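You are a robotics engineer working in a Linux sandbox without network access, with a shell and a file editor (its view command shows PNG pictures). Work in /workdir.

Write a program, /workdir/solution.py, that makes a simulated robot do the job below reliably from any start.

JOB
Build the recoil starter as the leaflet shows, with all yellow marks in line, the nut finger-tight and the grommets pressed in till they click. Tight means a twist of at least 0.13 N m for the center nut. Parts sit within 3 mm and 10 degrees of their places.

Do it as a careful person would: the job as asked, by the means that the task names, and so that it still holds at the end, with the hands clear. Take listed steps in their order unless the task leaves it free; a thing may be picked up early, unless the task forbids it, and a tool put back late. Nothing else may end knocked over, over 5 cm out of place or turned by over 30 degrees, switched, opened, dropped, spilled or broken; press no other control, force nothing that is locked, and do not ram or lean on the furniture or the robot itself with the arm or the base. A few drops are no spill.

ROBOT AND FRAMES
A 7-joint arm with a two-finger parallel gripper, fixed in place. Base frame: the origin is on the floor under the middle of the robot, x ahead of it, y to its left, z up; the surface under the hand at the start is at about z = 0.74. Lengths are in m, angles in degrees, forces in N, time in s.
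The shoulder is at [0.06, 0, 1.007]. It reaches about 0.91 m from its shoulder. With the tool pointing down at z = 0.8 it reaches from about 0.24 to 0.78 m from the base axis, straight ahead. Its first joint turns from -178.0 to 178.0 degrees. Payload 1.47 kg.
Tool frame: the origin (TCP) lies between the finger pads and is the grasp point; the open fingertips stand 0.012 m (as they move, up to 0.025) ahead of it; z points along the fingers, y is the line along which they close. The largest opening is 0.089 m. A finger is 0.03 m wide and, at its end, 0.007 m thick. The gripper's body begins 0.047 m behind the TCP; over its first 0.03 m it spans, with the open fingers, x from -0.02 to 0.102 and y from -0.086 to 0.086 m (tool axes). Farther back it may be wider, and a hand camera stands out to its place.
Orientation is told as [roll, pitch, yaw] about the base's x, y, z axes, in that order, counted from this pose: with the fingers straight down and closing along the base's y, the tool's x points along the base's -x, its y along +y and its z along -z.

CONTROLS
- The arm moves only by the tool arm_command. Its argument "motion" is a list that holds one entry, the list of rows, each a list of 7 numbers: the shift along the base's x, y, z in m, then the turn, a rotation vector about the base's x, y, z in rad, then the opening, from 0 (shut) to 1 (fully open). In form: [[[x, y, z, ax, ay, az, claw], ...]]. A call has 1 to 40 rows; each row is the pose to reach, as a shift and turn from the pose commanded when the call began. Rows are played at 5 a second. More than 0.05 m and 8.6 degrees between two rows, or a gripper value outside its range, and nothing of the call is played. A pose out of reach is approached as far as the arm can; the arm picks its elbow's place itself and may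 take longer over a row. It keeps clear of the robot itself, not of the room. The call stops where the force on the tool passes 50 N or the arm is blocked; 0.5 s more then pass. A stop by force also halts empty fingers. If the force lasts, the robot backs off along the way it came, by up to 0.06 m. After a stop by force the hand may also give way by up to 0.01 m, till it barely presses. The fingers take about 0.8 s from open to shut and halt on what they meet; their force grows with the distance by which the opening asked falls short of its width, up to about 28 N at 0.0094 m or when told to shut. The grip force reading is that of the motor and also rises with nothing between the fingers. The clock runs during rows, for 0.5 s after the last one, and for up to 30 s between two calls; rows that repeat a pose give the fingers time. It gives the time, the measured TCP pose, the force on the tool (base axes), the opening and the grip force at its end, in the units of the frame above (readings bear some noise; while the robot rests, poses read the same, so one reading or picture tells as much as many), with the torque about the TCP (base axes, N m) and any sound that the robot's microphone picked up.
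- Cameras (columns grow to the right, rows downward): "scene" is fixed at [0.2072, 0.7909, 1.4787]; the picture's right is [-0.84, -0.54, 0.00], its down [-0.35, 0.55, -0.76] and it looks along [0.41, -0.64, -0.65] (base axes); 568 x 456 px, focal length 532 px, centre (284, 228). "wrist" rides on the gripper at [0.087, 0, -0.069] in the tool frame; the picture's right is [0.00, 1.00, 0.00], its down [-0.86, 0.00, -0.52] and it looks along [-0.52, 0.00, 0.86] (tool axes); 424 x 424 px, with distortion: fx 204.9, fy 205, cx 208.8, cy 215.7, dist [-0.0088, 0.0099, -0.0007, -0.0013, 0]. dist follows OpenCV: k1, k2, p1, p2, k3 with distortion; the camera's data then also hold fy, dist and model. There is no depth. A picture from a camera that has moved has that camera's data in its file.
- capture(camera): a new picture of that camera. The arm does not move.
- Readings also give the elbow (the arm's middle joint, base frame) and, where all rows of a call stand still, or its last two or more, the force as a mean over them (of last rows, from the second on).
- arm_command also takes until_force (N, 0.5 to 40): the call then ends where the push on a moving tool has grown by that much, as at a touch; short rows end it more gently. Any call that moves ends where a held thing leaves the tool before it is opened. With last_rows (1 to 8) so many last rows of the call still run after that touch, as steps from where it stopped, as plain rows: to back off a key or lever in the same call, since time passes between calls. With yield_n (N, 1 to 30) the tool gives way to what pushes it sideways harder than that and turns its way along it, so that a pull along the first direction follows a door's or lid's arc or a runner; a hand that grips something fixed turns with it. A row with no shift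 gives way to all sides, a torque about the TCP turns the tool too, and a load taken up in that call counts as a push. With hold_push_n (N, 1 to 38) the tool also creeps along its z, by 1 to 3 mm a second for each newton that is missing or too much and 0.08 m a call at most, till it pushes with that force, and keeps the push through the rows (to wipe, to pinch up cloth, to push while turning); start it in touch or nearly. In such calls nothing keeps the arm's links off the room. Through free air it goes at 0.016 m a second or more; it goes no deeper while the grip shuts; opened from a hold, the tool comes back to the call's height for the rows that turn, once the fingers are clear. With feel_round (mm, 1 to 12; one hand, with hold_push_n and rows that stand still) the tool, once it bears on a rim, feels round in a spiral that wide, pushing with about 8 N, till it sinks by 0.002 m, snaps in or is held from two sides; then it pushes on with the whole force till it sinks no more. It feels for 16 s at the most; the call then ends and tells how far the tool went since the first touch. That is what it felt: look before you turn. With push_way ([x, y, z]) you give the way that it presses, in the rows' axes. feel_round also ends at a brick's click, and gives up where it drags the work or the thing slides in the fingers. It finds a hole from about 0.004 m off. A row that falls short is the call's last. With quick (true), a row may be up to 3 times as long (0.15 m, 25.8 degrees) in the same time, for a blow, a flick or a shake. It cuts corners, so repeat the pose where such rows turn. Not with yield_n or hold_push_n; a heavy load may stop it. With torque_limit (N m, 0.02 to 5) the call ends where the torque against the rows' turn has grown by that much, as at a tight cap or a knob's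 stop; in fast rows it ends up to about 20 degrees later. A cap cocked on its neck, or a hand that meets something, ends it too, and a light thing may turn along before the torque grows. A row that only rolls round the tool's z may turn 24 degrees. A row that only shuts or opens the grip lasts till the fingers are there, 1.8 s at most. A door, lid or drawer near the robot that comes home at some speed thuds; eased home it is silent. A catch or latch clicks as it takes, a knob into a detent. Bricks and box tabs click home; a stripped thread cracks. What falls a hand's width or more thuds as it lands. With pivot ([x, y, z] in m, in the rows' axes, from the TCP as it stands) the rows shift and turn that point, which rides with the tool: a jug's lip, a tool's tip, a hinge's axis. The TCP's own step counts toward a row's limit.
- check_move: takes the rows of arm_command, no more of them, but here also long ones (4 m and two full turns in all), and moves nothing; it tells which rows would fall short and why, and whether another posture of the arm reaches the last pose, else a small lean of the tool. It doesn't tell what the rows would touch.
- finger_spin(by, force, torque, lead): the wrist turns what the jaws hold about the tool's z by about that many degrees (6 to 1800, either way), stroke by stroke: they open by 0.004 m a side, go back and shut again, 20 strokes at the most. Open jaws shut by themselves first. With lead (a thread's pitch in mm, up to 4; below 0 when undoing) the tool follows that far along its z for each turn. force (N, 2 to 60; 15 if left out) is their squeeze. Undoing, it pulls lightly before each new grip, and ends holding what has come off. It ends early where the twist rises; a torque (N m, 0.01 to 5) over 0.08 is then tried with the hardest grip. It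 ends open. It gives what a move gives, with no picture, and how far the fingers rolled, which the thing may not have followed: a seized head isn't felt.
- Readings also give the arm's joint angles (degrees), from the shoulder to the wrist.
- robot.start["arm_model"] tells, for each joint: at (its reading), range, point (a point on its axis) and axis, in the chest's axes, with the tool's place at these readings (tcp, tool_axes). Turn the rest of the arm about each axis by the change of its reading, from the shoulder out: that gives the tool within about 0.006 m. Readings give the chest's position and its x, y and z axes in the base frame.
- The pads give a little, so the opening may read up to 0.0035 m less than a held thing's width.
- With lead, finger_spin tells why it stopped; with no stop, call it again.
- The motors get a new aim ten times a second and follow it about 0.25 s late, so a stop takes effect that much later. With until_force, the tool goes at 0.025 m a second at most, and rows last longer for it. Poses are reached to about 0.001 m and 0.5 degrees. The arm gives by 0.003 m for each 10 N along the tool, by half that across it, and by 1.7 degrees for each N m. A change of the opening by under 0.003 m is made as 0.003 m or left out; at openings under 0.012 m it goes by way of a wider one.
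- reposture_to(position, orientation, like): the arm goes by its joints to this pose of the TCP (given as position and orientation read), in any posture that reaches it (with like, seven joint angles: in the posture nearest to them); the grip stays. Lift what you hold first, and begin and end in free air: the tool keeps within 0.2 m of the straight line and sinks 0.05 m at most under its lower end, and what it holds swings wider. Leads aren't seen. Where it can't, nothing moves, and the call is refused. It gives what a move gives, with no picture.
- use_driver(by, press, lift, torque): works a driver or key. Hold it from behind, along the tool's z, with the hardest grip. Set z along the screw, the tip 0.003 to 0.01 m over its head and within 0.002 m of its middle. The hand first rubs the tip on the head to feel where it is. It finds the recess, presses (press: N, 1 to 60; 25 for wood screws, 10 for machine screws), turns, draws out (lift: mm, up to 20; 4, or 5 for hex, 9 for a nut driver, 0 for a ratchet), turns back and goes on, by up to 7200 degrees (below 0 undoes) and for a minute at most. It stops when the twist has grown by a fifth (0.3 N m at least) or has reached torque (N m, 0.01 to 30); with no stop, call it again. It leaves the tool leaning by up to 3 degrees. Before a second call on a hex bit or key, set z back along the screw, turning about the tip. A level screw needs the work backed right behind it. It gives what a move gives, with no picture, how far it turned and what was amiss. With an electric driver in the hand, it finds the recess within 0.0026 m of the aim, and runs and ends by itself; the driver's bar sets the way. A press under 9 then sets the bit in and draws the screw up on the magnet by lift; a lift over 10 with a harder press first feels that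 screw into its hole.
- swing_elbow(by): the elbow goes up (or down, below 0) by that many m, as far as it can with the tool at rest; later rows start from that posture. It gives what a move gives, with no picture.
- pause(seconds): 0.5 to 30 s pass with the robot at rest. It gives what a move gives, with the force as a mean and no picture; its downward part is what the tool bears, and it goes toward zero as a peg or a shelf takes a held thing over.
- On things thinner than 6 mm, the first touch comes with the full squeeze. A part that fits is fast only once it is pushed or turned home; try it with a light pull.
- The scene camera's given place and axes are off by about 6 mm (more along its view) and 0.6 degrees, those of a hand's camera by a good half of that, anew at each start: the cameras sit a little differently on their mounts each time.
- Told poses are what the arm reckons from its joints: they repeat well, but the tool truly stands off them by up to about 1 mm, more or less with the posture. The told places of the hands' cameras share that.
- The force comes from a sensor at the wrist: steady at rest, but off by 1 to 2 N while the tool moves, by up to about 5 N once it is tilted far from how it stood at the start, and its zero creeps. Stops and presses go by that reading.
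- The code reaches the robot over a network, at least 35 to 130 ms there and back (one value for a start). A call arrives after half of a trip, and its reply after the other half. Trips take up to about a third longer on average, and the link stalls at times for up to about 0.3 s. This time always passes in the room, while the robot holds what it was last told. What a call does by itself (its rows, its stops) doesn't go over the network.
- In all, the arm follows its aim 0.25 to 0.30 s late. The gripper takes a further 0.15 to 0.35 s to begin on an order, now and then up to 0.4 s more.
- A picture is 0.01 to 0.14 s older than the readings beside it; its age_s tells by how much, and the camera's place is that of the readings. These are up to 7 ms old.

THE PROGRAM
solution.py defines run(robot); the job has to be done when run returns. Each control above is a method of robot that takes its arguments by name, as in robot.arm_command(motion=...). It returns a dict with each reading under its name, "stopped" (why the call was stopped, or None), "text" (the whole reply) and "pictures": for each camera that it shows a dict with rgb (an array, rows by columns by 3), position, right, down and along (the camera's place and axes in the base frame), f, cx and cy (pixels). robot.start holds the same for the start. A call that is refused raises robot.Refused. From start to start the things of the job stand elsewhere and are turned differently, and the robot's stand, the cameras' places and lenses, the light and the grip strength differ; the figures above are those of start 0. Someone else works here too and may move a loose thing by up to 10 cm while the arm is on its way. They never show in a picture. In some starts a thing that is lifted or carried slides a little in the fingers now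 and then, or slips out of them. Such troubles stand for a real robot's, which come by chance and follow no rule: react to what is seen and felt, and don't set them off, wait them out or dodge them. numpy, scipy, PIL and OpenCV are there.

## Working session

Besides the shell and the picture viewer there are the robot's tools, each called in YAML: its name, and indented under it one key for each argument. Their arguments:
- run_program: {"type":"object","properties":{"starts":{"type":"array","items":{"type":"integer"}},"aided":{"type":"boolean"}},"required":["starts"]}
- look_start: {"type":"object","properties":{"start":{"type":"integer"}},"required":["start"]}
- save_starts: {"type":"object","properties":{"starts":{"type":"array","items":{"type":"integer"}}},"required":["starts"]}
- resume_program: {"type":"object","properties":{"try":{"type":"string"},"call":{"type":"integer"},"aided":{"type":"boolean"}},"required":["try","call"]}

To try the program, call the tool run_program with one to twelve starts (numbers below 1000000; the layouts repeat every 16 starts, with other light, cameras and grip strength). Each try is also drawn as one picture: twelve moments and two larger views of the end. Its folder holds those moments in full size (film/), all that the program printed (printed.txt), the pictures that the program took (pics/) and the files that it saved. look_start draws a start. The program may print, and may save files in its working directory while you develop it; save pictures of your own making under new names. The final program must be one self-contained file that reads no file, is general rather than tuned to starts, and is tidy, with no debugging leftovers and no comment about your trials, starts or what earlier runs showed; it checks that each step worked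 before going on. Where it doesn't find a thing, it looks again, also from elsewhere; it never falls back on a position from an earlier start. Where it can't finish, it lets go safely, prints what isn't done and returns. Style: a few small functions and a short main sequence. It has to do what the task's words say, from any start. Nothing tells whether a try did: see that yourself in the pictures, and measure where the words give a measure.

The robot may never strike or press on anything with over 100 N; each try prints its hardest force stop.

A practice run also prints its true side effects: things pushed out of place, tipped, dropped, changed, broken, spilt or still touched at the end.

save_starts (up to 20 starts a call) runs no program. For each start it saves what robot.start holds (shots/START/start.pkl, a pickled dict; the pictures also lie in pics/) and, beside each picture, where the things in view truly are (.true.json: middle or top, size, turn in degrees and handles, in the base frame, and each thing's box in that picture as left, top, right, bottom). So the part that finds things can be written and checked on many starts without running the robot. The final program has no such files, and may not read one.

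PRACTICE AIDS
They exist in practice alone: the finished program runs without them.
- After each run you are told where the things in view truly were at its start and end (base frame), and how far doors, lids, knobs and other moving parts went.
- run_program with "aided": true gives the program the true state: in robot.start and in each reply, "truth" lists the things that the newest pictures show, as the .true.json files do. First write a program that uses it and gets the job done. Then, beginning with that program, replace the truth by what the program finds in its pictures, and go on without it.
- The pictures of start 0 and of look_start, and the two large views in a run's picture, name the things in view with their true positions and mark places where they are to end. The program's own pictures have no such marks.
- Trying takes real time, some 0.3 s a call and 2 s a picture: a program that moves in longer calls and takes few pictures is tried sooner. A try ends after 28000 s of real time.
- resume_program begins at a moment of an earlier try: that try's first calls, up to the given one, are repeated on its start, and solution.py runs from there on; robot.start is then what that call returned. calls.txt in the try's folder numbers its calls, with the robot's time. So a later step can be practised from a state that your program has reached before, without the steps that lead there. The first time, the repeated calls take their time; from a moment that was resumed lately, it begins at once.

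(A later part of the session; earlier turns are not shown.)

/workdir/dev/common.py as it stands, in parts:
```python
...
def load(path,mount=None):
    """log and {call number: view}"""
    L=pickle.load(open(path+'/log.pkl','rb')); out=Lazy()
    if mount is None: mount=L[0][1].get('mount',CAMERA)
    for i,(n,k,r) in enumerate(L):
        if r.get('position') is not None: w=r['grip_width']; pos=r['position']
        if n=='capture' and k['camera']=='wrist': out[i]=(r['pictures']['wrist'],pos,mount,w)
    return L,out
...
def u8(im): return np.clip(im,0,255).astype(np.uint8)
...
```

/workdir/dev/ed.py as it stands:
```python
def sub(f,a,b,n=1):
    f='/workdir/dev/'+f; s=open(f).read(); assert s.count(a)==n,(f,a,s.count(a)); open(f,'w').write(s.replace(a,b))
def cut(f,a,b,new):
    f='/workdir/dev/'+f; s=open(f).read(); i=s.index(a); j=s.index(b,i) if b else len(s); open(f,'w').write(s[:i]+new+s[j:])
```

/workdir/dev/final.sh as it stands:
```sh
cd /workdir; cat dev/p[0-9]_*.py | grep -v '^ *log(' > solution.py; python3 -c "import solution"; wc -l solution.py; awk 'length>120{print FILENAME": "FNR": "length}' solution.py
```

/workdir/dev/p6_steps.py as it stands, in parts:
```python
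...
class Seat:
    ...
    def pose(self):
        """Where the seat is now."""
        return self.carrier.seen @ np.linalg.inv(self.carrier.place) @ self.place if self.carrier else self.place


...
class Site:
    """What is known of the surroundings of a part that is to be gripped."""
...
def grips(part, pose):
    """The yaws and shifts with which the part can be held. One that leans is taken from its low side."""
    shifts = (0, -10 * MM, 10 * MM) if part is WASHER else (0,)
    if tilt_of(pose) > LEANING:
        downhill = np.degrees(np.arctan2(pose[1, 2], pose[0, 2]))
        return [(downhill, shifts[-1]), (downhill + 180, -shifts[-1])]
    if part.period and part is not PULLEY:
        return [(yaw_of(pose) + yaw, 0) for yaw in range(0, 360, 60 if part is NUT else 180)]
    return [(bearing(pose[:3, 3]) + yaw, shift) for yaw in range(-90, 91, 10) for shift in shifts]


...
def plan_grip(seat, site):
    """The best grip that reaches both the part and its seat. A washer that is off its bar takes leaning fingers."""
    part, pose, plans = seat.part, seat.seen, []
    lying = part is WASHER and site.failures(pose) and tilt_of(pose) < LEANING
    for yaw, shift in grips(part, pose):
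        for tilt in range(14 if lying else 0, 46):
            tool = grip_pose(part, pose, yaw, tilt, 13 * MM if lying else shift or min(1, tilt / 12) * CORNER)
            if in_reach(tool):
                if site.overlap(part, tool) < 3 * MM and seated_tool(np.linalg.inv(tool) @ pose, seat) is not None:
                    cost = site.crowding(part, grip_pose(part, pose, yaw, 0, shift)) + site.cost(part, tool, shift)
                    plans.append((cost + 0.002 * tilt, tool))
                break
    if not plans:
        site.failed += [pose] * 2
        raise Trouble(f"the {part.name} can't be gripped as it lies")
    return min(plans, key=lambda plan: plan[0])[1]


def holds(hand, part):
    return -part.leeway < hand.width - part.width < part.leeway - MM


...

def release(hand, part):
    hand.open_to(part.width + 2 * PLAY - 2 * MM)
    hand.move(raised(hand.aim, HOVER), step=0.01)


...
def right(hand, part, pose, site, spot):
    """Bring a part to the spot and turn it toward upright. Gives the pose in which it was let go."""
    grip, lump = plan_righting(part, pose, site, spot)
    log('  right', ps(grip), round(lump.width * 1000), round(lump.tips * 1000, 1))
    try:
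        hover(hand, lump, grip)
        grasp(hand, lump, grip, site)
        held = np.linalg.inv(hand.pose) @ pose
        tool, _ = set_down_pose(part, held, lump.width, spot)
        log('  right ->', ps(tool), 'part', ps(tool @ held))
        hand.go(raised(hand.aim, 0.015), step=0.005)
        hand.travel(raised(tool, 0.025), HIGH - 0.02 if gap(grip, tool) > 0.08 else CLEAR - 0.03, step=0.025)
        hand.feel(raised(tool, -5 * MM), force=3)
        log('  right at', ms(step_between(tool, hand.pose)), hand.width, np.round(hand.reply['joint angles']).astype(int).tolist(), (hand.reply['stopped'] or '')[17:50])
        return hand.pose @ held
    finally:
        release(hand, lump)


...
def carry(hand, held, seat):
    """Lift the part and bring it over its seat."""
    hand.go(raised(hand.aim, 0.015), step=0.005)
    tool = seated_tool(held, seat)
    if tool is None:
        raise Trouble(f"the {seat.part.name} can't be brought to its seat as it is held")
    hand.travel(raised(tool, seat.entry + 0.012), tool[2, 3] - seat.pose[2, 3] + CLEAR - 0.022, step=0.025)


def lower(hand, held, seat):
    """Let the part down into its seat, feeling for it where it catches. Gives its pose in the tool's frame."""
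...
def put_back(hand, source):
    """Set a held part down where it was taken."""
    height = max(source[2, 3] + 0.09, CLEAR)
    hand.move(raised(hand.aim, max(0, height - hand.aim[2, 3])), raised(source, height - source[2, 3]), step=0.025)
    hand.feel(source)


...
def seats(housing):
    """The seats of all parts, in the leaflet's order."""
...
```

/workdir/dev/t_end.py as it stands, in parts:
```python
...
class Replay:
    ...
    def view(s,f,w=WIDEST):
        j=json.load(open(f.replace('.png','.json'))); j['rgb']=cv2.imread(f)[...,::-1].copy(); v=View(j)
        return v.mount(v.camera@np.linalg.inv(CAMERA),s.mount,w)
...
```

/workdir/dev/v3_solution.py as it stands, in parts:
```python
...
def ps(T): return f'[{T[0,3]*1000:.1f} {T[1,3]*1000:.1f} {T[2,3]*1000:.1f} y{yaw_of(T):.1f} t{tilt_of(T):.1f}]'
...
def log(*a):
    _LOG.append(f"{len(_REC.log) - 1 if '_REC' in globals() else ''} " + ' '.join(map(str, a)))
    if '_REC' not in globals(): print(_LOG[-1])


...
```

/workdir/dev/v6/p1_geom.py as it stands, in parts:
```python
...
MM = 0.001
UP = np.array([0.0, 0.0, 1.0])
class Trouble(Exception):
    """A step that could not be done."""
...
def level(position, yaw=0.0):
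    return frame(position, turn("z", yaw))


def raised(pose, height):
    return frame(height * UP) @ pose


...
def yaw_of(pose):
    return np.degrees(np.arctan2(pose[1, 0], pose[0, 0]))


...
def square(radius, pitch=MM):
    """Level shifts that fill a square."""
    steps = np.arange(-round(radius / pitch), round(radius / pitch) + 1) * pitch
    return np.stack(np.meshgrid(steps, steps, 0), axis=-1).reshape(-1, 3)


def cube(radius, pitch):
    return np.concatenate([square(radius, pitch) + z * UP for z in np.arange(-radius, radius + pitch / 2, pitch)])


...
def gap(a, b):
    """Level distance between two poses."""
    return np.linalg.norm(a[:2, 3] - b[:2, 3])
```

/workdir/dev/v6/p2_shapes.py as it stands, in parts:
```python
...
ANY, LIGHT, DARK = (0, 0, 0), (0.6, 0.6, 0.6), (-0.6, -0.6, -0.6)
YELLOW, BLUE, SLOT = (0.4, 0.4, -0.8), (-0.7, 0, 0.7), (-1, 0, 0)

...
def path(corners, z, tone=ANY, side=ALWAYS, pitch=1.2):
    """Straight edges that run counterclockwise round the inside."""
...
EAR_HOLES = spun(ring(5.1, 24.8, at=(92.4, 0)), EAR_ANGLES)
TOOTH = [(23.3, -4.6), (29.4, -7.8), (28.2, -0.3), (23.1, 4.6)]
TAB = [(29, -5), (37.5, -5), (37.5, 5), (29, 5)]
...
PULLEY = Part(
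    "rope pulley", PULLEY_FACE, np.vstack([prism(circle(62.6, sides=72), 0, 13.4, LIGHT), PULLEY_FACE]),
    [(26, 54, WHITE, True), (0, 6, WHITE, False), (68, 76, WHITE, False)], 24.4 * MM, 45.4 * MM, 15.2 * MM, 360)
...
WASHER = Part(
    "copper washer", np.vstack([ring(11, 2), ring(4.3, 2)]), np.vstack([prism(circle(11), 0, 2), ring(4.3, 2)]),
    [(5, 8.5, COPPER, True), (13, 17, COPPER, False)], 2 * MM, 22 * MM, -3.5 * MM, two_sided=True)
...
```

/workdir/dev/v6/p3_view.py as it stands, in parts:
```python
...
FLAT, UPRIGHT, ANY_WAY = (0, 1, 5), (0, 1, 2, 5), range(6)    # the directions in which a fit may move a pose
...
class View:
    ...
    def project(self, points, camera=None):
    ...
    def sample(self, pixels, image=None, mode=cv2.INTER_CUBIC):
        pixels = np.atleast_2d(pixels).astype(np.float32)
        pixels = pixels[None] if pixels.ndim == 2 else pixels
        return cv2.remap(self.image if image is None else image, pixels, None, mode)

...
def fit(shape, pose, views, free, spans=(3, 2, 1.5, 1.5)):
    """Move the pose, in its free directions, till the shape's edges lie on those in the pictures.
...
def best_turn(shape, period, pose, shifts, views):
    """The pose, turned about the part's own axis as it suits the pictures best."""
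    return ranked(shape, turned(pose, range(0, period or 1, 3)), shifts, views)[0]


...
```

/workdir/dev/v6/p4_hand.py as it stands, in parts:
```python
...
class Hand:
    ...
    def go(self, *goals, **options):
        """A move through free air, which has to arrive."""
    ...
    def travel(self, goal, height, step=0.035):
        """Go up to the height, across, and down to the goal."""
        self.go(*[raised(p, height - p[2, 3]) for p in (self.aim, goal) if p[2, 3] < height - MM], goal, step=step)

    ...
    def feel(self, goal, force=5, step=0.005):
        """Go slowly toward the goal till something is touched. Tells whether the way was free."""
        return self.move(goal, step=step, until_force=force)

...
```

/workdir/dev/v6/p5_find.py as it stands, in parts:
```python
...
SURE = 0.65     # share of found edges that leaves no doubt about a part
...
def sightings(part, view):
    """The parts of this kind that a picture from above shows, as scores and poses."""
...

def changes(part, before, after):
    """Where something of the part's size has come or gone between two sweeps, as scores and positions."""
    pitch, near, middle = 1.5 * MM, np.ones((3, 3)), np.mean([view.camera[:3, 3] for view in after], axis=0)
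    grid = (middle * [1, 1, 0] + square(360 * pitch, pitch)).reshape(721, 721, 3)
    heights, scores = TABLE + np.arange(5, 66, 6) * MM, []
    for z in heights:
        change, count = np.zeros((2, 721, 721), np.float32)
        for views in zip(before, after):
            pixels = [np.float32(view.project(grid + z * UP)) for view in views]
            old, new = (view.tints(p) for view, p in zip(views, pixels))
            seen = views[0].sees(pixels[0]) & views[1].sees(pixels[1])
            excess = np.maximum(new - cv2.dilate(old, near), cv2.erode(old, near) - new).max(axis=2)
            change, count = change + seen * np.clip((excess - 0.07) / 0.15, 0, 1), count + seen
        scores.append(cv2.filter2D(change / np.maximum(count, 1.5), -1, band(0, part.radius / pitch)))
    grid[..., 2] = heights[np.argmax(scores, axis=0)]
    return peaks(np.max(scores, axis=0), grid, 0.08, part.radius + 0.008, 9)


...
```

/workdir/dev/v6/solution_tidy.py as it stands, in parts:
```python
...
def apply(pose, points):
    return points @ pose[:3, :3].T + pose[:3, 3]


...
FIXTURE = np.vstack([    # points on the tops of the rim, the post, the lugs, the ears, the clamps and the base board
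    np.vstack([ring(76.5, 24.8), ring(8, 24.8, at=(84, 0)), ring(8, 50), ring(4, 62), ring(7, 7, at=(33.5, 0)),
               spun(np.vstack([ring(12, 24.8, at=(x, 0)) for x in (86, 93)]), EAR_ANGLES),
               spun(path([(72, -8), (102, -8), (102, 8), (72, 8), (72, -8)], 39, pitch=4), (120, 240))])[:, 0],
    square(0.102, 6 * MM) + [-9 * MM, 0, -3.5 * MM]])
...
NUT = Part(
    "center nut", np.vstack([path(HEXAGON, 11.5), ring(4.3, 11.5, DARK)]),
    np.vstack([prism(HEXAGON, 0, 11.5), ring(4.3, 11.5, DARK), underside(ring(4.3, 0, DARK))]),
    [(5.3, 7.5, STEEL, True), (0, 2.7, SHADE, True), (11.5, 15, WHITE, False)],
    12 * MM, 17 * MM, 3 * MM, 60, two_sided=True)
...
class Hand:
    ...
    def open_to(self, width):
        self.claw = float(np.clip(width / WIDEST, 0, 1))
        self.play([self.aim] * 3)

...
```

View /workdir/dev/k171b.png

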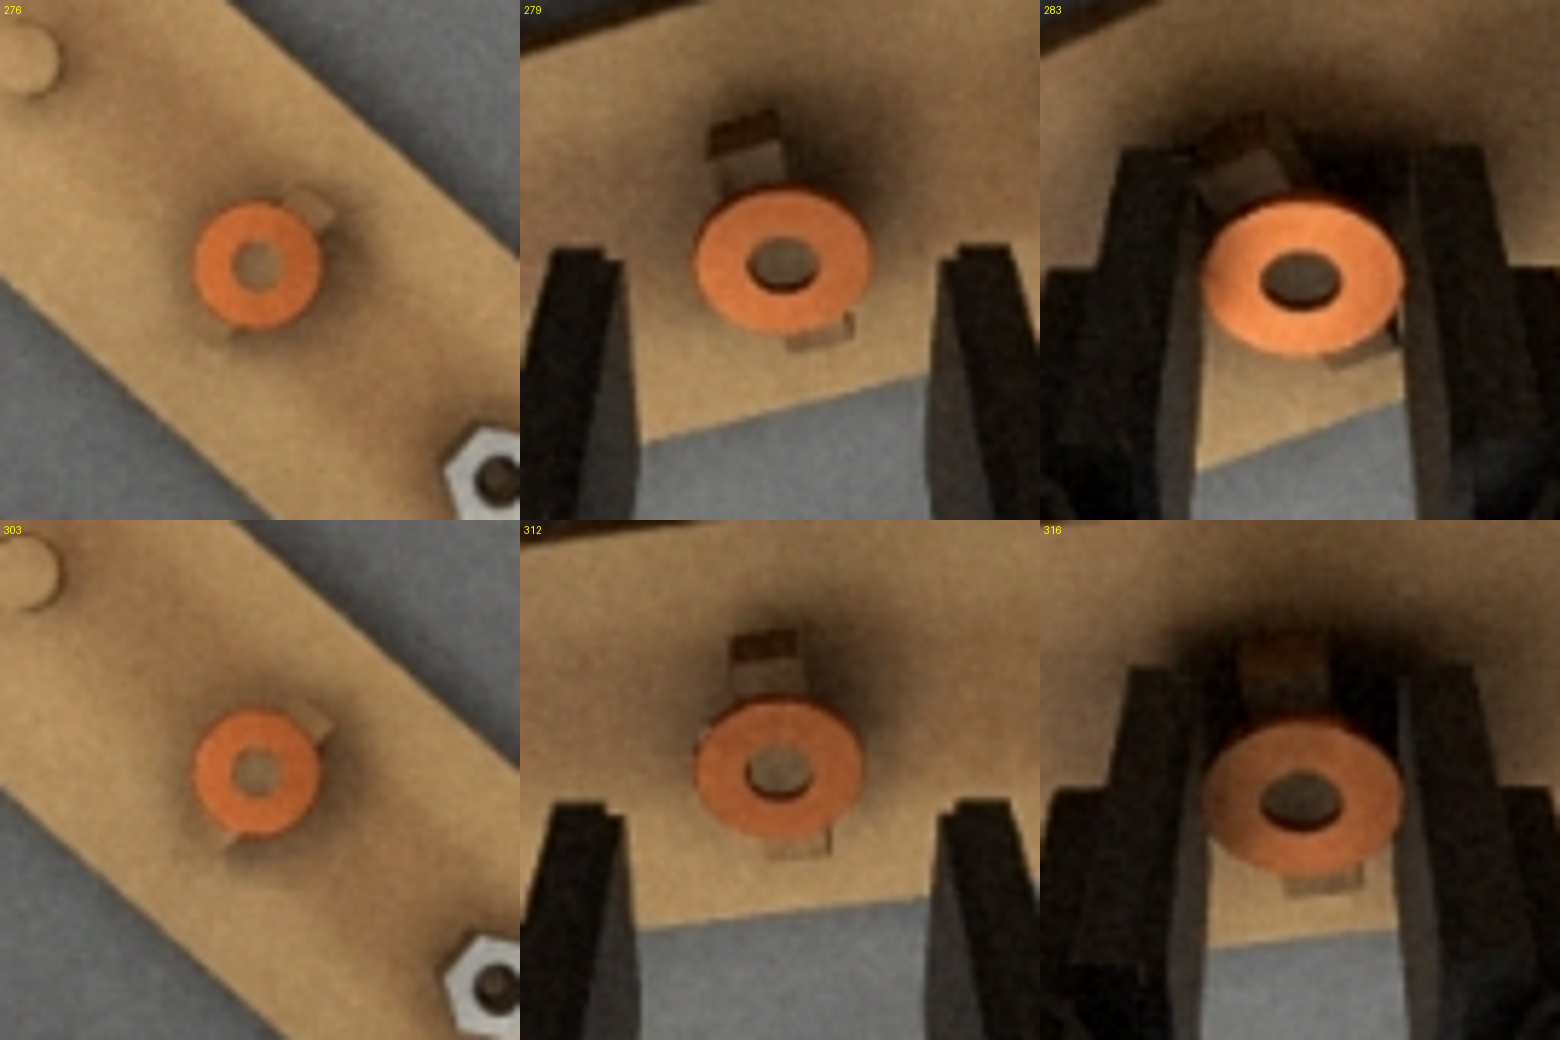

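```bash
cd /workdir && cat dev/common.py dev/t_end.py dev/ed.py; ls shots; cat shots/0/pics/*scene*.true.json | head -60; sed -n 1,135p dev/p6_steps.py | grep -n "def \|class "
```

```text
import pickle,glob,sys
for f in sorted(glob.glob('/workdir/dev/p[0-9]_*.py'))+['/workdir/dev/log.py']: exec(compile(open(f).read(),f,'exec'))
sys.path.insert(0,'/workdir/dev')
from mont import mont
def overlay(v,shape,pose,half=40,k=6,gain=1.3):
    c=v.project(pose[:3,3]); x0,y0=np.round(c-half).astype(int)
    im=cv2.getRectSubPix(v.image*np.where(v.clear,1,.6)[...,None].astype(np.float32),(2*half,2*half),(x0+half-.5,y0+half-.5))
    im=np.clip(cv2.resize(im,None,fx=k,fy=k,interpolation=cv2.INTER_CUBIC)*gain,0,255).astype(np.uint8)
    if shape is not None:
        t=trace(shape,pose,v,1.5); ok=(t[3]>.3)&(abs(misses(t,pose,v))<.6)
        for q,o in zip((v.project(apply(pose,t[0]))-[x0,y0]+.5)*k,ok): cv2.circle(im,(int(q[0]),int(q[1])),1,(0,255,0) if o else (255,0,255),-1)
    return im
class Lazy(dict):
    def __getitem__(s,i):
        p,pos,mount,w=dict.__getitem__(s,i); v=View({**p,'rgb':cv2.imdecode(p['png'],1)})
        return v.mount(frame(pos,v.camera[:3,:3]@CAMERA[:3,:3].T),mount,w)
def load(path,mount=None):
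    """log and {call number: view}"""
    L=pickle.load(open(path+'/log.pkl','rb')); out=Lazy()
    if mount is None: mount=L[0][1].get('mount',CAMERA)
    for i,(n,k,r) in enumerate(L):
        if r.get('position') is not None: w=r['grip_width']; pos=r['position']
        if n=='capture' and k['camera']=='wrist': out[i]=(r['pictures']['wrist'],pos,mount,w)
    return L,out
def things(r):
    T=r['truth']; return T['things'] if isinstance(T,dict) else T
def u8(im): return np.clip(im,0,255).astype(np.uint8)
PARTS=[CASSETTE,PULLEY,PAWL,SPRING,RETAINER,WASHER,NUT,GROMMET]
def true_pose(t):
    part=[p for p in PARTS if p.name==t['name']][0]
    yaw=t['yaw']+(90 if part is PAWL else -90); p=np.array([*t['centre'][:2],t['foot_top_z'][0]])
    if t['tilt']>5: p[2]=t['centre'][2]
    off={CASSETTE.name:-.0045,PAWL.name:-.011}.get(part.name,0)
    return part,level(p+turn('z',yaw)@[off,0,0],yaw)
exec(open('/workdir/dev/common.py').read())
import json,os
log=lambda *a:None
class Replay:
    def __init__(s,path): s.files=sorted(glob.glob(path+'/pics/*_wrist.png'))[1:]; s.mount=CAMERA; s.i=0
    def go(s,*a,**k): pass
    travel=go
    def view(s,f,w=WIDEST):
        j=json.load(open(f.replace('.png','.json'))); j['rgb']=cv2.imread(f)[...,::-1].copy(); v=View(j)
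        return v.mount(v.camera@np.linalg.inv(CAMERA),s.mount,w)
    def look(s): s.i+=1; return s.view(s.files[s.i-1])
if __name__=='__main__':
  for path in sorted(sum((glob.glob('/workdir/runs/'+a) for a in sys.argv[1:]),[])):
    h=Replay(path); H=calibrate(h,np.array([.64,.2,.751])); S=seats(H); I=np.linalg.inv(H); v=h.view(h.files[-1])
    P=match(PULLEY.shape,turned(S[1].place,range(-6,7)),square(MM),v); P,sh=fit(PULLEY.shape,P,[v],FLAT)
    out=[]
    for s in S[2:5]:
        vis=PAWL.shape[np.linalg.norm(apply(I@s.place,PAWL.shape[:,0])[:,:2],axis=1)>.0475]
        q,a=fit(vis,match(vis,[P@np.linalg.inv(S[1].place)@s.place],square(MM,.5*MM),v),[v],FLAT)
        out.append(f'{1000*np.linalg.norm((apply(q,PAWL.middle)-apply(s.place,PAWL.middle))[:2]):.1f}({a:.1f})')
    print(path[-12:],ps(H),'pulley',ms(step_between(S[1].place,P)[[0,1,2,5]]),round(sh,2),'pawl mm',*out,flush=True)
def sub(f,a,b,n=1):
    f='/workdir/dev/'+f; s=open(f).read(); assert s.count(a)==n,(f,a,s.count(a)); open(f,'w').write(s.replace(a,b))
def cut(f,a,b,new):
    f='/workdir/dev/'+f; s=open(f).read(); i=s.index(a); j=s.index(b,i) if b else len(s); open(f,'w').write(s[:i]+new+s[j:])
0
1
10
11
12
13
14
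15
2
3
4
5
6
7
8
9
{"time_s": 0.0, "things": [{"name": "spring cassette", "centre": [0.74, 0.005, 0.75], "size": [0.056, 0.065, 0.02], "yaw": -104.0, "tilt": 0, "foot_top_z": [0.74, 0.76], "box": [246, 191, 272, 211]}, {"name": "rope pulley", "centre": [0.721, 0.455, 0.752], "size": [0.124, 0.124, 0.025], "yaw": -55.0, "tilt": 0, "foot_top_z": [0.74, 0.765], "box": [82, 312, 159, 377]}, {"name": "starter pawl", "centre": [0.539, 0.072, 0.745], "size": [0.015, 0.036, 0.01], "yaw": -95.0, "tilt": 0, "foot_top_z": [0.74, 0.751], "box": [318, 245, 333, 259]}, {"name": "starter pawl", "centre": [0.609, 0.044, 0.745], "size": [0.015, 0.036, 0.01], "yaw": -89.0, "tilt": 0, "foot_top_z": [0.74, 0.751], "box": [295, 225, 310, 238]}, {"name": "starter pawl", "centre": [0.648, -0.002, 0.745], "size": [0.015, 0.036, 0.01], "yaw": -78.0, "tilt": 0, "foot_top_z": [0.74, 0.751], "box": [290, 208, 305, 219]}, {"name": "friction spring", "centre": [0.557, 0.5, 0.752], "size": [0.022, 0.022, 0.009], "yaw": -97.0, "tilt": 0, "foot_top_z": [0.748, 0.757], "box": [170, 400, 185, 416]}, {"name": "pawl retainer", "centre": [0.826, -0.108, 0.745], "size": [0.088, 0.088, 0.011], "yaw": -121.0, "tilt": 0, "foot_top_z": [0.74, 0.751], "box": [239, 158, 275, 179]}, {"name": "copper washer", "centre": [0.555, 0.445, 0.757], "size": [0.022, 0.022, 0.002], "yaw": -90.0, "tilt": 0, "foot_top_z": [0.756, 0.758], "box": [195, 374, 209, 386]}, {"name": "center nut", "centre": [0.555, 0.39, 0.754], "size": [0.017, 0.02, 0.012], "yaw": -90.0, "tilt": 0, "foot_top_z": [0.748, 0.76], "box": [217, 349, 229, 363]}, {"name": "mounting grommet", "centre": [0.535, 0.005, 0.755], "size": [0.019, 0.019, 0.019], "yaw": -90.0, "tilt": 0, "foot_top_z": [0.746, 0.764], "box": [338, 225, 347, 234]}, {"name": "mounting grommet",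 "centre": [0.535, -0.045, 0.755], "size": [0.019, 0.019, 0.019], "yaw": -90.0, "tilt": 0, "foot_top_z": [0.746, 0.764], "box": [348, 212, 358, 221]}, {"name": "mounting grommet", "centre": [0.535, -0.095, 0.755], "size": [0.019, 0.019, 0.019], "yaw": -90.0, "tilt": 0, "foot_top_z": [0.746, 0.764], "box": [359, 200, 368, 209]}]}9:class Seat:
18:    def pose(self):
24:class Site:
30:    def failures(self, pose):
33:    def crowding(self, part, grip, coloured=0.0):
39:    def overlap(self, part, grip):
46:    def cost(self, part, grip, shift):
53:def grip_pose(part, pose, yaw, tilt, shift):
60:def grips(part, pose):
71:def in_reach(grip):
75:def seated_tool(held, seat):
83:def plan_grip(seat, site):
101:def holds(hand, part):
105:def hover(hand, part, grip):
111:def grasp(hand, part, grip, site):
127:def pick(hand, seat, site):
```

```bash
cd /workdir && python3 - <<'E'
import json,glob
for s in range(16):
    T=json.load(open(glob.glob(f'shots/{s}/pics/*scene*.true.json')[0]))['things']
    print(s,[(t['name'][-6:],t['centre'],t['yaw']) for t in T if t['name'] in('copper washer','center nut','friction spring')])
E
cat > dev/t_rack.py <<'E'
exec(open('/workdir/dev/t_end.py').read().split("if __name__")[0])
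h=Replay('/workdir/runs/030_start171')
ims=[]
for n in ('276','303'):
    v=h.view(f'/workdir/runs/030_start171/pics/{n}_wrist.png')
    s,p=max(sightings(WASHER,v),key=lambda f:f[0]); print(s,ps(p))
    for dz in (0,-8*MM):
        g=p[:3,3]+dz*UP+square(0.09,0.25*MM).reshape(721,721,3)
        im=u8(v.sample(v.project(g)))
        for k in range(0,721,40): cv2.line(im,(k,0),(k,8),(255,255,0)); cv2.line(im,(0,k),(8,k),(255,255,0))
        ims.append(im)
cv2.imwrite('/workdir/dev/rack.png',np.hstack(ims[:2])[...,::-1])
E
python3 dev/t_rack.py
```

```text
0 [('spring', [0.557, 0.5, 0.752], -97.0), ('washer', [0.555, 0.445, 0.757], -90.0), ('er nut', [0.555, 0.39, 0.754], -90.0)]
1 [('spring', [0.555, 0.5, 0.752], -90.0), ('washer', [0.555, 0.445, 0.757], -90.0), ('er nut', [0.555, 0.39, 0.754], -85.0)]
2 [('spring', [0.555, 0.5, 0.752], -90.0), ('washer', [0.555, 0.445, 0.757], -90.0), ('er nut', [0.555, 0.39, 0.754], -90.0)]
3 [('spring', [0.555, 0.5, 0.752], -90.0), ('washer', [0.555, 0.445, 0.757], -90.0), ('er nut', [0.558, 0.402, 0.754], -85.0)]
4 [('spring', [0.555, 0.5, 0.752], -90.0), ('washer', [0.555, 0.445, 0.757], -90.0), ('er nut', [0.56, 0.404, 0.754], -91.0)]
5 [('spring', [0.555, 0.5, 0.752], -90.0), ('washer', [0.555, 0.445, 0.757], -90.0), ('er nut', [0.555, 0.39, 0.754], -90.0)]
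6 [('spring', [0.555, 0.5, 0.752], -90.0), ('washer', [0.555, 0.445, 0.757], -90.0), ('er nut', [0.551, 0.407, 0.754], -86.0)]
7 [('spring', [0.555, 0.5, 0.752], -90.0), ('washer', [0.555, 0.445, 0.757], -90.0), ('er nut', [0.551, 0.409, 0.754], -94.0)]
8 [('spring', [0.555, 0.5, 0.752], -90.0), ('washer', [0.554, 0.447, 0.757], -88.0), ('er nut', [0.558, 0.407, 0.754], -96.0)]
9 [('spring', [0.555, 0.5, 0.752], -90.0), ('washer', [0.554, 0.448, 0.757], -88.0), ('er nut', [0.557, 0.408, 0.754], -88.0)]
10 [('spring', [0.555, 0.5, 0.752], -90.0), ('washer', [0.557, 0.445, 0.757], -90.0), ('er nut', [0.552, 0.404, 0.754], -95.0)]
11 [('spring', [0.555, 0.5, 0.752], -90.0), ('washer', [0.555, 0.445, 0.757], -90.0), ('er nut', [0.555, 0.39, 0.754], -90.0)]
12 [('spring', [0.555, 0.5, 0.752], -90.0), ('washer', [0.555, 0.445, 0.757], -90.0), ('er nut', [0.556, 0.406, 0.754], -86.0)]
13 [('spring', [0.555, 0.5, 0.752], -90.0), ('washer', [0.559, 0.443, 0.757], -94.0), ('er nut', [0.555, 0.39, 0.754], -90.0)]
14 [('spring', [0.555, 0.5, 0.752], -90.0), ('washer', [0.553, 0.447, 0.757], -97.0), ('er nut', [0.555, 0.39, 0.754], -90.0)]
15 [('spring', [0.555, 0.5, 0.752], -90.0), ('washer', [0.558, 0.458, 0.753], -94.0), ('er nut', [0.555, 0.39, 0.754], -90.0)]
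0.9989588260650635 [557.3 446.7 742.0 y0.0 t0.0]
0.9990792870521545 [558.0 446.6 740.4 y0.0 t0.0]
```

View /workdir/dev/rack.png

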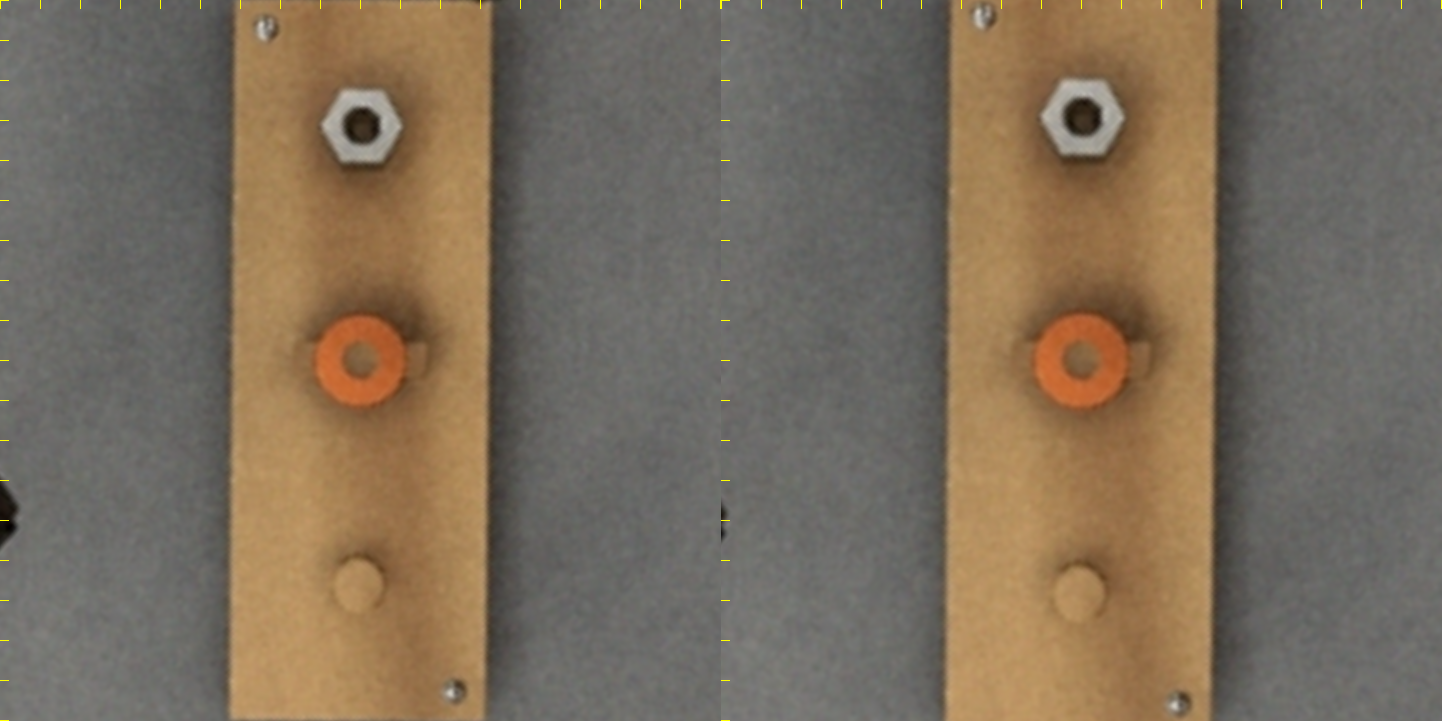

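```bash
cd /workdir && mkdir -p dev/v6/src && cp dev/p[0-9]_*.py dev/v6/src/ && cat > dev/t_rack.py <<'E'
exec(open('/workdir/dev/t_end.py').read().split("if __name__")[0])
import time
def mk(w,l,tone): return path([(-w,-l),(w,-l),(w,l),(-w,l),(-w,-l)],-8,tone,pitch=4)
WOOD=(0.8,0.1,-0.6)
for p_ in sorted(sum((glob.glob('/workdir/runs/'+a) for a in sys.argv[1:]),[])):
    h=Replay(p_); J=[(f,json.load(open(f.replace('.png','.json')))) for f in h.files]
    out=[]
    for k,(f,j) in enumerate(J):
        P=np.array(j['position']); A=np.array(j['along'])
        if A[2]<-.97 and np.linalg.norm(P[:2]-[.555,.447])<.03 and P[2]<.97 and P[2]>.94:
            v=h.view(f); S=[s for s in sightings(WASHER,v) if s[0]>.3]
            if not S: continue
            s,p=max(S,key=lambda f:f[0])
            if gap(p,level(P))>.012: continue
            t=time.time(); R=mk(31,87,WOOD)
            bar,share=fit(R,best_turn(R,180,level(p[:3,3]),cube(0.015,3*MM),[v]),[v],UPRIGHT)
            t=time.time()-t
            g=next((jj for ff,jj in J[k+1:] if jj['position'][2]<.856),None)
            gy=np.degrees(np.arctan2(g['right'][0],-g['right'][1])) if g else None
            print(p_[-12:],f[-13:-10],ps(p),'bar',ps(bar),round(share,2),'gap',round(gap(bar,p)*1e3,1),'grip yaw',None if gy is None else round(gy),round(t,1),flush=True)
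E
python3 dev/t_rack.py '030_*' '029_*' '028_*'
```

```text
028_start137 267 [554.5 447.2 741.9 y0.0 t0.0] bar [555.6 444.2 757.5 y0.0 t0.0] 1.0 gap 3.2 grip yaw -8 2.0
028_start138 296 [556.3 447.3 741.2 y0.0 t0.0] bar [554.9 446.9 758.1 y-0.2 t0.0] 0.99 gap 1.5 grip yaw 2 1.3
028_start139 268 [550.2 444.6 747.3 y-0.0 t0.0] bar [550.6 444.9 761.7 y0.2 t0.0] 1.0 gap 0.5 grip yaw -8 1.2
028_start140 386 [555.4 442.9 750.1 y-0.0 t0.0] bar [555.4 443.5 760.3 y-0.2 t0.0] 1.0 gap 0.6 grip yaw -8 1.2
028_start141 261 [564.3 444.4 741.4 y0.0 t0.0] bar [560.0 446.9 758.5 y-0.1 t0.0] 1.0 gap 5.0 grip yaw -18 1.2
028_start142 265 [554.4 451.6 746.3 y-0.0 t0.0] bar [556.8 449.2 761.4 y0.5 t0.0] 1.0 gap 3.3 grip yaw 2 1.3
028_start143 265 [559.5 458.4 742.4 y0.0 t0.0] bar [557.6 446.6 763.4 y-0.0 t0.0] 1.0 gap 12.0 grip yaw 96 1.7
028_start144 301 [558.0 444.1 744.0 y0.0 t0.0] bar [557.8 444.0 759.0 y-0.2 t0.0] 1.0 gap 0.2 grip yaw 2 1.2
028_start145 263 [555.4 448.8 749.4 y-0.0 t0.0] bar [555.4 448.7 763.5 y-0.0 t0.0] 1.0 gap 0.1 grip yaw -8 1.3
028_start146 271 [556.6 446.6 738.6 y0.0 t0.0] bar [556.6 446.8 754.7 y-0.0 t0.0] 1.0 gap 0.2 grip yaw -8 1.3
028_start147 267 [550.4 448.0 745.1 y-0.0 t0.0] bar [550.8 448.1 760.3 y0.0 t0.0] 0.98 gap 0.4 grip yaw -8 1.2
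029_start148 327 [555.4 442.2 737.0 y0.0 t0.0] bar [555.6 442.6 754.3 y-0.4 t0.0] 1.0 gap 0.4 grip yaw -8 1.2
029_start149 324 [559.4 444.1 737.7 y0.0 t0.0] bar [559.5 444.5 756.6 y-0.2 t0.0] 0.99 gap 0.5 grip yaw -18 1.2
029_start150 357 [553.1 444.4 758.7 y-0.0 t0.0] bar [553.0 443.8 764.6 y-0.0 t0.0] 1.0 gap 0.6 grip yaw -18 1.2
029_start151 265 [552.7 446.9 742.2 y0.0 t0.0] bar [552.9 446.9 759.5 y-0.2 t0.0] 1.0 gap 0.2 grip yaw -8 1.2
029_start152 263 [550.1 451.2 749.1 y-0.0 t0.0] bar [551.3 449.1 764.5 y0.0 t0.0] 1.0 gap 2.4 grip yaw -8 1.2
029_start153 266 [548.8 444.6 745.3 y-0.0 t0.0] bar [550.1 441.9 761.0 y-0.3 t0.0] 1.0 gap 3.0 grip yaw -8 1.4
029_start154 262 [556.4 443.2 754.1 y-0.0 t0.0] bar [554.6 443.7 767.4 y-0.0 t0.0] 1.0 gap 1.9 grip yaw 12 1.6
029_start160 268 [555.9 446.1 742.6 y0.0 t0.0] bar [555.6 446.9 757.5 y-0.3 t0.0] 1.0 gap 0.9 grip yaw 2 1.4
029_start161 266 [554.1 444.2 748.4 y-0.0 t0.0] bar [554.2 444.2 763.1 y0.0 t0.0] 1.0 gap 0.1 grip yaw -8 1.2
029_start162 263 [553.9 444.0 743.3 y0.0 t0.0] bar [554.0 444.2 758.1 y0.1 t0.0] 1.0 gap 0.2 grip yaw 2 1.3
029_start163 289 [555.8 444.4 752.4 y-0.0 t0.0] bar [555.9 444.0 761.6 y-0.4 t0.0] 1.0 gap 0.4 grip yaw -18 1.5
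029_start176 263 [557.7 443.8 733.8 y0.0 t0.0] bar [557.5 443.8 751.3 y-0.4 t0.0] 1.0 gap 0.1 grip yaw -18 1.2
030_start160 265 [555.7 445.9 742.1 y0.0 t0.0] bar [555.7 446.2 757.3 y-0.3 t0.0] 1.0 gap 0.3 grip yaw 2 1.2
030_start171 276 [557.3 446.7 742.0 y0.0 t0.0] bar [557.3 446.6 757.6 y0.5 t0.0] 1.0 gap 0.1 grip yaw -27 1.2
030_start171 303 [558.0 446.6 740.4 y0.0 t0.0] bar [557.5 446.0 757.5 y0.4 t0.0] 1.0 gap 0.8 grip yaw -8 1.2
030_start172 262 [553.9 443.1 741.2 y0.0 t0.0] bar [553.7 443.9 758.2 y0.0 t0.0] 1.0 gap 0.8 grip yaw 2 1.4
030_start173 268 [556.7 447.9 761.9 y-0.0 t0.0] bar [552.9 449.6 768.0 y0.1 t0.0] 1.0 gap 4.2 grip yaw -18 1.2
030_start174 262 [550.6 446.5 743.9 y0.0 t0.0] bar [553.1 444.6 759.9 y-0.1 t0.0] 1.0 gap 3.2 grip yaw -8 1.2
030_start175 317 [560.8 457.5 734.7 y0.0 t0.0] bar [558.5 444.7 764.1 y-0.3 t0.0] 1.0 gap 13.0 grip yaw 90 1.2
030_start177 269 [554.5 446.4 755.7 y-0.0 t0.0] bar [554.5 446.5 769.5 y0.2 t0.0] 1.0 gap 0.1 grip yaw -8 1.2
030_start178 294 [551.1 448.7 747.4 y-0.0 t0.0] bar [551.4 448.6 763.0 y-0.1 t0.0] 1.0 gap 0.3 grip yaw -8 1.2
030_start179 497 [554.5 443.5 743.6 y0.0 t0.0] bar [554.0 443.5 761.6 y0.0 t0.0] 1.0 gap 0.6 grip yaw -8 1.2
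030_start180 263 [551.8 446.2 741.9 y0.0 t0.0] bar [552.0 446.4 756.6 y0.3 t0.0] 1.0 gap 0.3 grip yaw -8 1.3
030_start181 262 [551.6 444.1 748.1 y-0.0 t0.0] bar [551.9 444.4 763.7 y-0.4 t0.0] 1.0 gap 0.4 grip yaw -18 1.2
030_start192 265 [557.5 446.5 746.7 y-0.0 t0.0] bar [557.4 446.5 761.4 y0.5 t0.0] 1.0 gap 0.1 grip yaw -8 1.2
```

```bash
cd /workdir && python3 - <<'E'
exec(open('dev/ed.py').read())
sub('p2_shapes.py','YELLOW, BLUE, SLOT = (0.4, 0.4, -0.8), (-0.7, 0, 0.7), (-1, 0, 0)','YELLOW, BLUE, SLOT, WOOD = (0.4, 0.4, -0.8), (-0.7, 0, 0.7), (-1, 0, 0), (0.8, 0.1, -0.6)')
sub('p2_shapes.py','TOOTH = [(23.3','BOARD = path([(-31, -87), (31, -87), (31, 87), (-31, 87), (-31, -87)], -8, WOOD, pitch=4)   # under the washer\'s bar\nTOOTH = [(23.3')
sub('p5_find.py','def changes(part, before, after):','''def bar_under(pose, view):
    """The pose of the fixed bar that the washer rests on, with x along it, or None if the washer lies elsewhere."""
    guess = best_turn(BOARD, 180, level(pose[:3, 3]), cube(0.015, 3 * MM), [view])
    bar, share = fit(BOARD, guess, [view], UPRIGHT)
    log('  bar', ps(bar), round(share, 2), round(gap(bar, pose) * 1000, 1))
    return bar if share > SURE and gap(bar, pose) < 7 * MM else None


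def changes(part, before, after):''')
sub('p6_steps.py','def grips(part, pose):','def grips(part, pose, view):')
sub('p6_steps.py','''    if part.period and part is not PULLEY:
        return [(yaw_of(pose)''','''    if part is WASHER and (bar := bar_under(pose, view)) is not None:
        return [(yaw_of(bar) + yaw, 0) for yaw in (0, 180)]    # set askew, the fingers would pinch the bar
    if part.period and part is not PULLEY:
        return [(yaw_of(pose)''')
sub('p6_steps.py','in grips(part, pose):','in grips(part, pose, site.above):')
sub('p6_steps.py','def release(hand, part):','''def lift(hand, part, site):
    """Lift the gripped part a little, and give up at once if the fingers have caught something fixed."""
    grip = hand.aim
    if not hand.feel(raised(grip, 0.015), force=15, step=2 * MM):
        log('  lift', hand.reply['stopped'], hand.reply['ft_force'])
        site.failed.append(grip)
        raise Trouble(f"the {part.name} could not be lifted")


def release(hand, part):''')
sub('p6_steps.py','''        hand.go(raised(hand.aim, 0.015), step=0.005)
        hand.travel(raised(tool, 0.025)''','''        lift(hand, part, site)
        hand.travel(raised(tool, 0.025)''')
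sub('p6_steps.py','''    """Lift the part and bring it over its seat."""
    hand.go(raised(hand.aim, 0.015), step=0.005)
''','''    """Bring the lifted part over its seat."""
''')
E
sed -n '/^def build_in/,/^def install/p' dev/p6_steps.py
cat > solution.py <<'E'
def run(robot):
    claw = 0.010 / 0.0888
    rows = [[0, 0, z, 0, 0, 0, claw] for z in [0.015 * k / 8 for k in range(1, 9)] + [0.015] * 2]
    r = robot.arm_command(motion=[rows], until_force=15)
    print(r["text"])
    print(robot.pause(seconds=1)["text"])
    r = robot.arm_command(motion=[[[0, 0, 0, 0, 0, 0, 0.34]] * 3])
    print(r["text"])
    r = robot.arm_command(motion=[[[0, 0, z, 0, 0, 0, 0.34] for z in (0.01, 0.02, 0.03, 0.03)]])
    print(r["text"])
E
```

```text
def build_in(hand, seat, site):
    """Take the part and fit it. The hand ends empty whatever happens."""
    part = seat.part
    try:
        held = pick(hand, seat, site)
        source = hand.aim
        try:
            if part is not NUT or gap(seat.seen, seat.pose) > 3 * MM:
                carry(hand, held, seat)
                held = lower(hand, held, seat)
        except Trouble:
            log('!! lost', ps(hand.pose), hand.width, hand.reply.get('heard'))
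            hand.open_to(part.width - 12 * MM)
            if holds(hand, part):
                put_back(hand, source)
            raise
        seat.seen = seat.pose
        if seat.carrier:
            align(hand, held, seat)
        if part is NUT:
            tighten(hand, held, seat)
    finally:
        release(hand, part)
    if part is GROMMET and not hand.latched:
        raise Trouble(f"the {part.name} sprang out again")
    if part is not NUT:
        check(hand, seat)


def install(hand, bench, seat):
```

resume_program:
  try: "030_start171"
  call: 244

```text
start 171: the program ran to its end; ended at 426 s after 4 calls; force stops 0; side effects: none; picture: runs/031_start171/film.png
truly, at the start (base frame, m): spring cassette middle [0.714, 0.032, 0.75], turned -89.0 degrees; rope pulley middle [0.679, 0.415, 0.752], turned -97.0 degrees; starter pawl middle [0.59, 0.05, 0.745], turned -107.0 degrees; starter pawl middle [0.618, -0.021, 0.745], turned -70.0 degrees; starter pawl middle [0.603, -0.098, 0.745], turned -63.0 degrees; friction spring middle [0.555, 0.5, 0.752], turned -90.0 degrees; pawl retainer middle [0.718, -0.075, 0.745], turned -74.0 degrees; copper washer middle [0.555, 0.445, 0.757], turned -90.0 degrees; center nut middle [0.555, 0.39, 0.754], turned -90.0 degrees; mounting grommet middle [0.535, 0.005, 0.755], turned -90.0 degrees; mounting grommet middle [0.535, -0.045, 0.755], turned -90.0 degrees; mounting grommet middle [0.535, -0.095, 0.755], turned -90.0 degrees
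truly, at the end (base frame, m): rope pulley middle [0.641, 0.2, 0.775], turned -91.0 degrees; starter pawl middle [0.597, 0.189, 0.782], turned 179.0 degrees; starter pawl middle [0.671, 0.167, 0.782], turned -59.0 degrees; pawl retainer middle [0.641, 0.2, 0.795], turned -31.0 degrees; copper washer middle [0.555, 0.445, 0.757], turned -90.0 degrees; center nut middle [0.555, 0.39, 0.754], turned -90.0 degrees; mounting grommet middle [0.535, 0.005, 0.755], turned -90.0 degrees; mounting grommet middle [0.535, -0.045, 0.755], turned -90.0 degrees; mounting grommet middle [0.535, -0.095, 0.755], turned -90.0 degrees
time_s: 422.1
position: [0.5556, 0.4444, 0.7778]
orientation: [0.0, -0.1, 153.5]
ft_force: [1.7, 0.3, 0.3]
ft_torque: [0.11, -0.12, 0.45]
grip_width: 0.0223
grip_force: 28.1
joint angles: [44.6, 51.4, -4.1, 72.2, 4.0, 56.6, 66.3]
elbow: [0.249, 0.1809, 1.1491]
joints allow a turn about the tool's z of: [120.0, -270.0]
chest position: [0.0001, 0.0001, 1.0069]
chest axes: [[1.0, 0.0, 0.0], [0.0, 1.0, 0.0], [0.0, 0.0, 1.0]]
stopped in row 7: the force on the tool changed by as much as was asked; the commanded pose now lies on the row's line, as far along as the tool got
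time_s: 423.6
position: [0.5555, 0.4445, 0.7777]
orientation: [0.0, 0.0, 153.3]
ft_force: [1.3, -0.8, 1.5]
mean force: [0.95, -0.72, 0.8]
ft_torque: [-0.15, 0.84, 0.91]
grip_width: 0.0223
grip_force: 27.6
joint angles: [44.7, 51.3, -4.2, 72.4, 4.0, 56.4, 66.6]
elbow: [0.2479, 0.181, 1.1489]
chest position: [0.0001, 0.0001, 1.0069]
chest axes: [[1.0, 0.0, 0.0], [0.0, 1.0, 0.0], [0.0, 0.0, 1.0]]
time_s: 425.0
position: [0.5555, 0.4445, 0.7777]
orientation: [0.0, 0.0, 151.7]
ft_force: [0.4, -0.6, -0.1]
mean force: [0.48, -0.5, -0.1]
ft_torque: [0.09, 0.05, 0.0]
grip_width: 0.03
grip_force: 0.0
joint angles: [44.9, 51.3, -4.5, 72.4, 4.3, 56.4, 68.0]
elbow: [0.2479, 0.1819, 1.1491]
joints allow a turn about the tool's z of: [120.0, -270.0]
chest position: [0.0001, 0.0001, 1.0069]
chest axes: [[1.0, 0.0, 0.0], [0.0, 1.0, 0.0], [0.0, 0.0, 1.0]]
time_s: 426.4
position: [0.5552, 0.4444, 0.808]
orientation: [0.0, 0.0, 151.7]
ft_force: [0.6, -0.4, -0.2]
ft_torque: [0.07, 0.08, -0.01]
grip_width: 0.03
grip_force: 0.0
joint angles: [45.0, 48.7, -4.6, 71.8, 4.1, 59.6, 68.1]
elbow: [0.2429, 0.1769, 1.1609]
joints allow a turn about the tool's z of: [120.0, -270.0]
chest position: [0.0001, 0.0001, 1.0069]
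chest axes: [[1.0, 0.0, 0.0], [0.0, 1.0, 0.0], [0.0, 0.0, 1.0]]
```

```bash
cd /workdir && python3 - <<'E'
exec(open('dev/ed.py').read())
cut('p6_steps.py','''        try:
            if part is not NUT or gap(seat.seen, seat.pose) > 3 * MM:''','        seat.seen = seat.pose\n','''        if part is not NUT or gap(seat.seen, seat.pose) > 3 * MM:
            lift(hand, part, site)
            try:
                carry(hand, held, seat)
                held = lower(hand, held, seat)
            except Trouble:
                log('!! lost', ps(hand.pose), hand.width, hand.reply.get('heard'))
                hand.open_to(part.width - 12 * MM)
                if holds(hand, part):
                    put_back(hand, source)
                raise
''')
E
sh dev/final.sh; diff dev/v6/solution_tidy.py solution.py
cat > dev/t_bar.py <<'E'
exec(open('/workdir/dev/t_end.py').read().split("if __name__")[0])
log=print
for p_,n in (('030_start171','276'),('030_start175','317'),('030_start173','268')):
    h=Replay('/workdir/runs/'+p_); v=h.view(f'/workdir/runs/{p_}/pics/{n}_wrist.png')
    s,p=max(sightings(WASHER,v),key=lambda f:f[0])
    S=seats(level([.64,.2,.751],180))[7]; S.seen=p
    print(ps(plan_grip(S,Site(apply(level([.64,.2,.751],180),FIXTURE),[],v))))
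# no board in view: a place on the bare table, on the half-built starter, and a blank picture
h=Replay('/workdir/runs/030_start171')
for n,pos in (('276',[.62,.5,.74]),('265',[.64,.2,.8]),('265',[.56,.28,.748]),('273',[.54,-.26,.74])):
    print(bar_under(level(np.array(pos)),h.view(f'/workdir/runs/030_start171/pics/{n}_wrist.png')))
E
/usr/bin/time -v python3 dev/t_bar.py 2>&1 | grep -v "^\s" ; python3 -c "
import resource,subprocess;subprocess.run(['python3','dev/t_bar.py']);print(resource.getrusage(resource.RUSAGE_CHILDREN).ru_maxrss/1024,'MB')"
```

```text
1342 solution.py
95c95
< YELLOW, BLUE, SLOT = (0.4, 0.4, -0.8), (-0.7, 0, 0.7), (-1, 0, 0)
---
> YELLOW, BLUE, SLOT, WOOD = (0.4, 0.4, -0.8), (-0.7, 0, 0.7), (-1, 0, 0), (0.8, 0.1, -0.6)
154a155
> BOARD = path([(-31, -87), (31, -87), (31, 87), (-31, 87), (-31, -87)], -8, WOOD, pitch=4)   # under the washer's bar
723a725,731
> def bar_under(pose, view):
>     """The pose of the fixed bar that the washer rests on, with x along it, or None if the washer lies elsewhere."""
>     guess = best_turn(BOARD, 180, level(pose[:3, 3]), cube(0.015, 3 * MM), [view])
>     bar, share = fit(BOARD, guess, [view], UPRIGHT)
>     return bar if share > SURE and gap(bar, pose) < 7 * MM else None
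> 
> 
944c952
< def grips(part, pose):
---
> def grips(part, pose, view):
949a958,959
>     if part is WASHER and (bar := bar_under(pose, view)) is not None:
>         return [(yaw_of(bar) + yaw, 0) for yaw in (0, 180)]    # set askew, the fingers would pinch the bar
971c981
<     for yaw, shift in grips(part, pose):
---
>     for yaw, shift in grips(part, pose, site.above):
1026a1037,1044
> def lift(hand, part, site):
>     """Lift the gripped part a little, and give up at once if the fingers have caught something fixed."""
>     grip = hand.aim
>     if not hand.feel(raised(grip, 0.015), force=15, step=2 * MM):
>         site.failed.append(grip)
>         raise Trouble(f"the {part.name} could not be lifted")
> 
> 
1092c1110
<         hand.go(raised(hand.aim, 0.015), step=0.005)
---
>         lift(hand, part, site)
1136,1137c1154
<     """Lift the part and bring it over its seat."""
<     hand.go(raised(hand.aim, 0.015), step=0.005)
---
>     """Bring the lifted part over its seat."""
1227,1228c1244,1246
<         try:
<             if part is not NUT or gap(seat.seen, seat.pose) > 3 * MM:
---
>         if part is not NUT or gap(seat.seen, seat.pose) > 3 * MM:
>             lift(hand, part, site)
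>             try:
1231,1235c1249,1253
<         except Trouble:
<             hand.open_to(part.width - 12 * MM)
<             if holds(hand, part):
<                 put_back(hand, source)
<             raise
---
>             except Trouble:
>                 hand.open_to(part.width - 12 * MM)
>                 if holds(hand, part):
>                     put_back(hand, source)
>                 raise
bash: line 138: /usr/bin/time: No such file or directory
  bar [557.3 446.6 757.6 y0.5 t0.0] 1.0 0.1
[557.3 446.7 763.6 y0.5 t180.0]
  bar [558.5 444.7 764.1 y-0.3 t0.0] 1.0 13.0
[558.6 467.3 756.3 y102.4 t180.0]
  bar [552.9 449.6 768.0 y0.1 t0.0] 1.0 4.2
[556.7 447.9 783.6 y0.1 t180.0]
  bar [608.5 515.1 729.2 y90.4 t0.0] 0.28 19.0
None
  bar [630.8 200.6 790.3 y0.5 t0.0] 0.24 9.2
None
  bar [576.0 276.3 746.0 y90.3 t0.0] 0.32 16.4
None
  bar [525.0 -272.0 740.0 y105.0 t0.0] 0.0 19.2
None
169.17578125 MB
```

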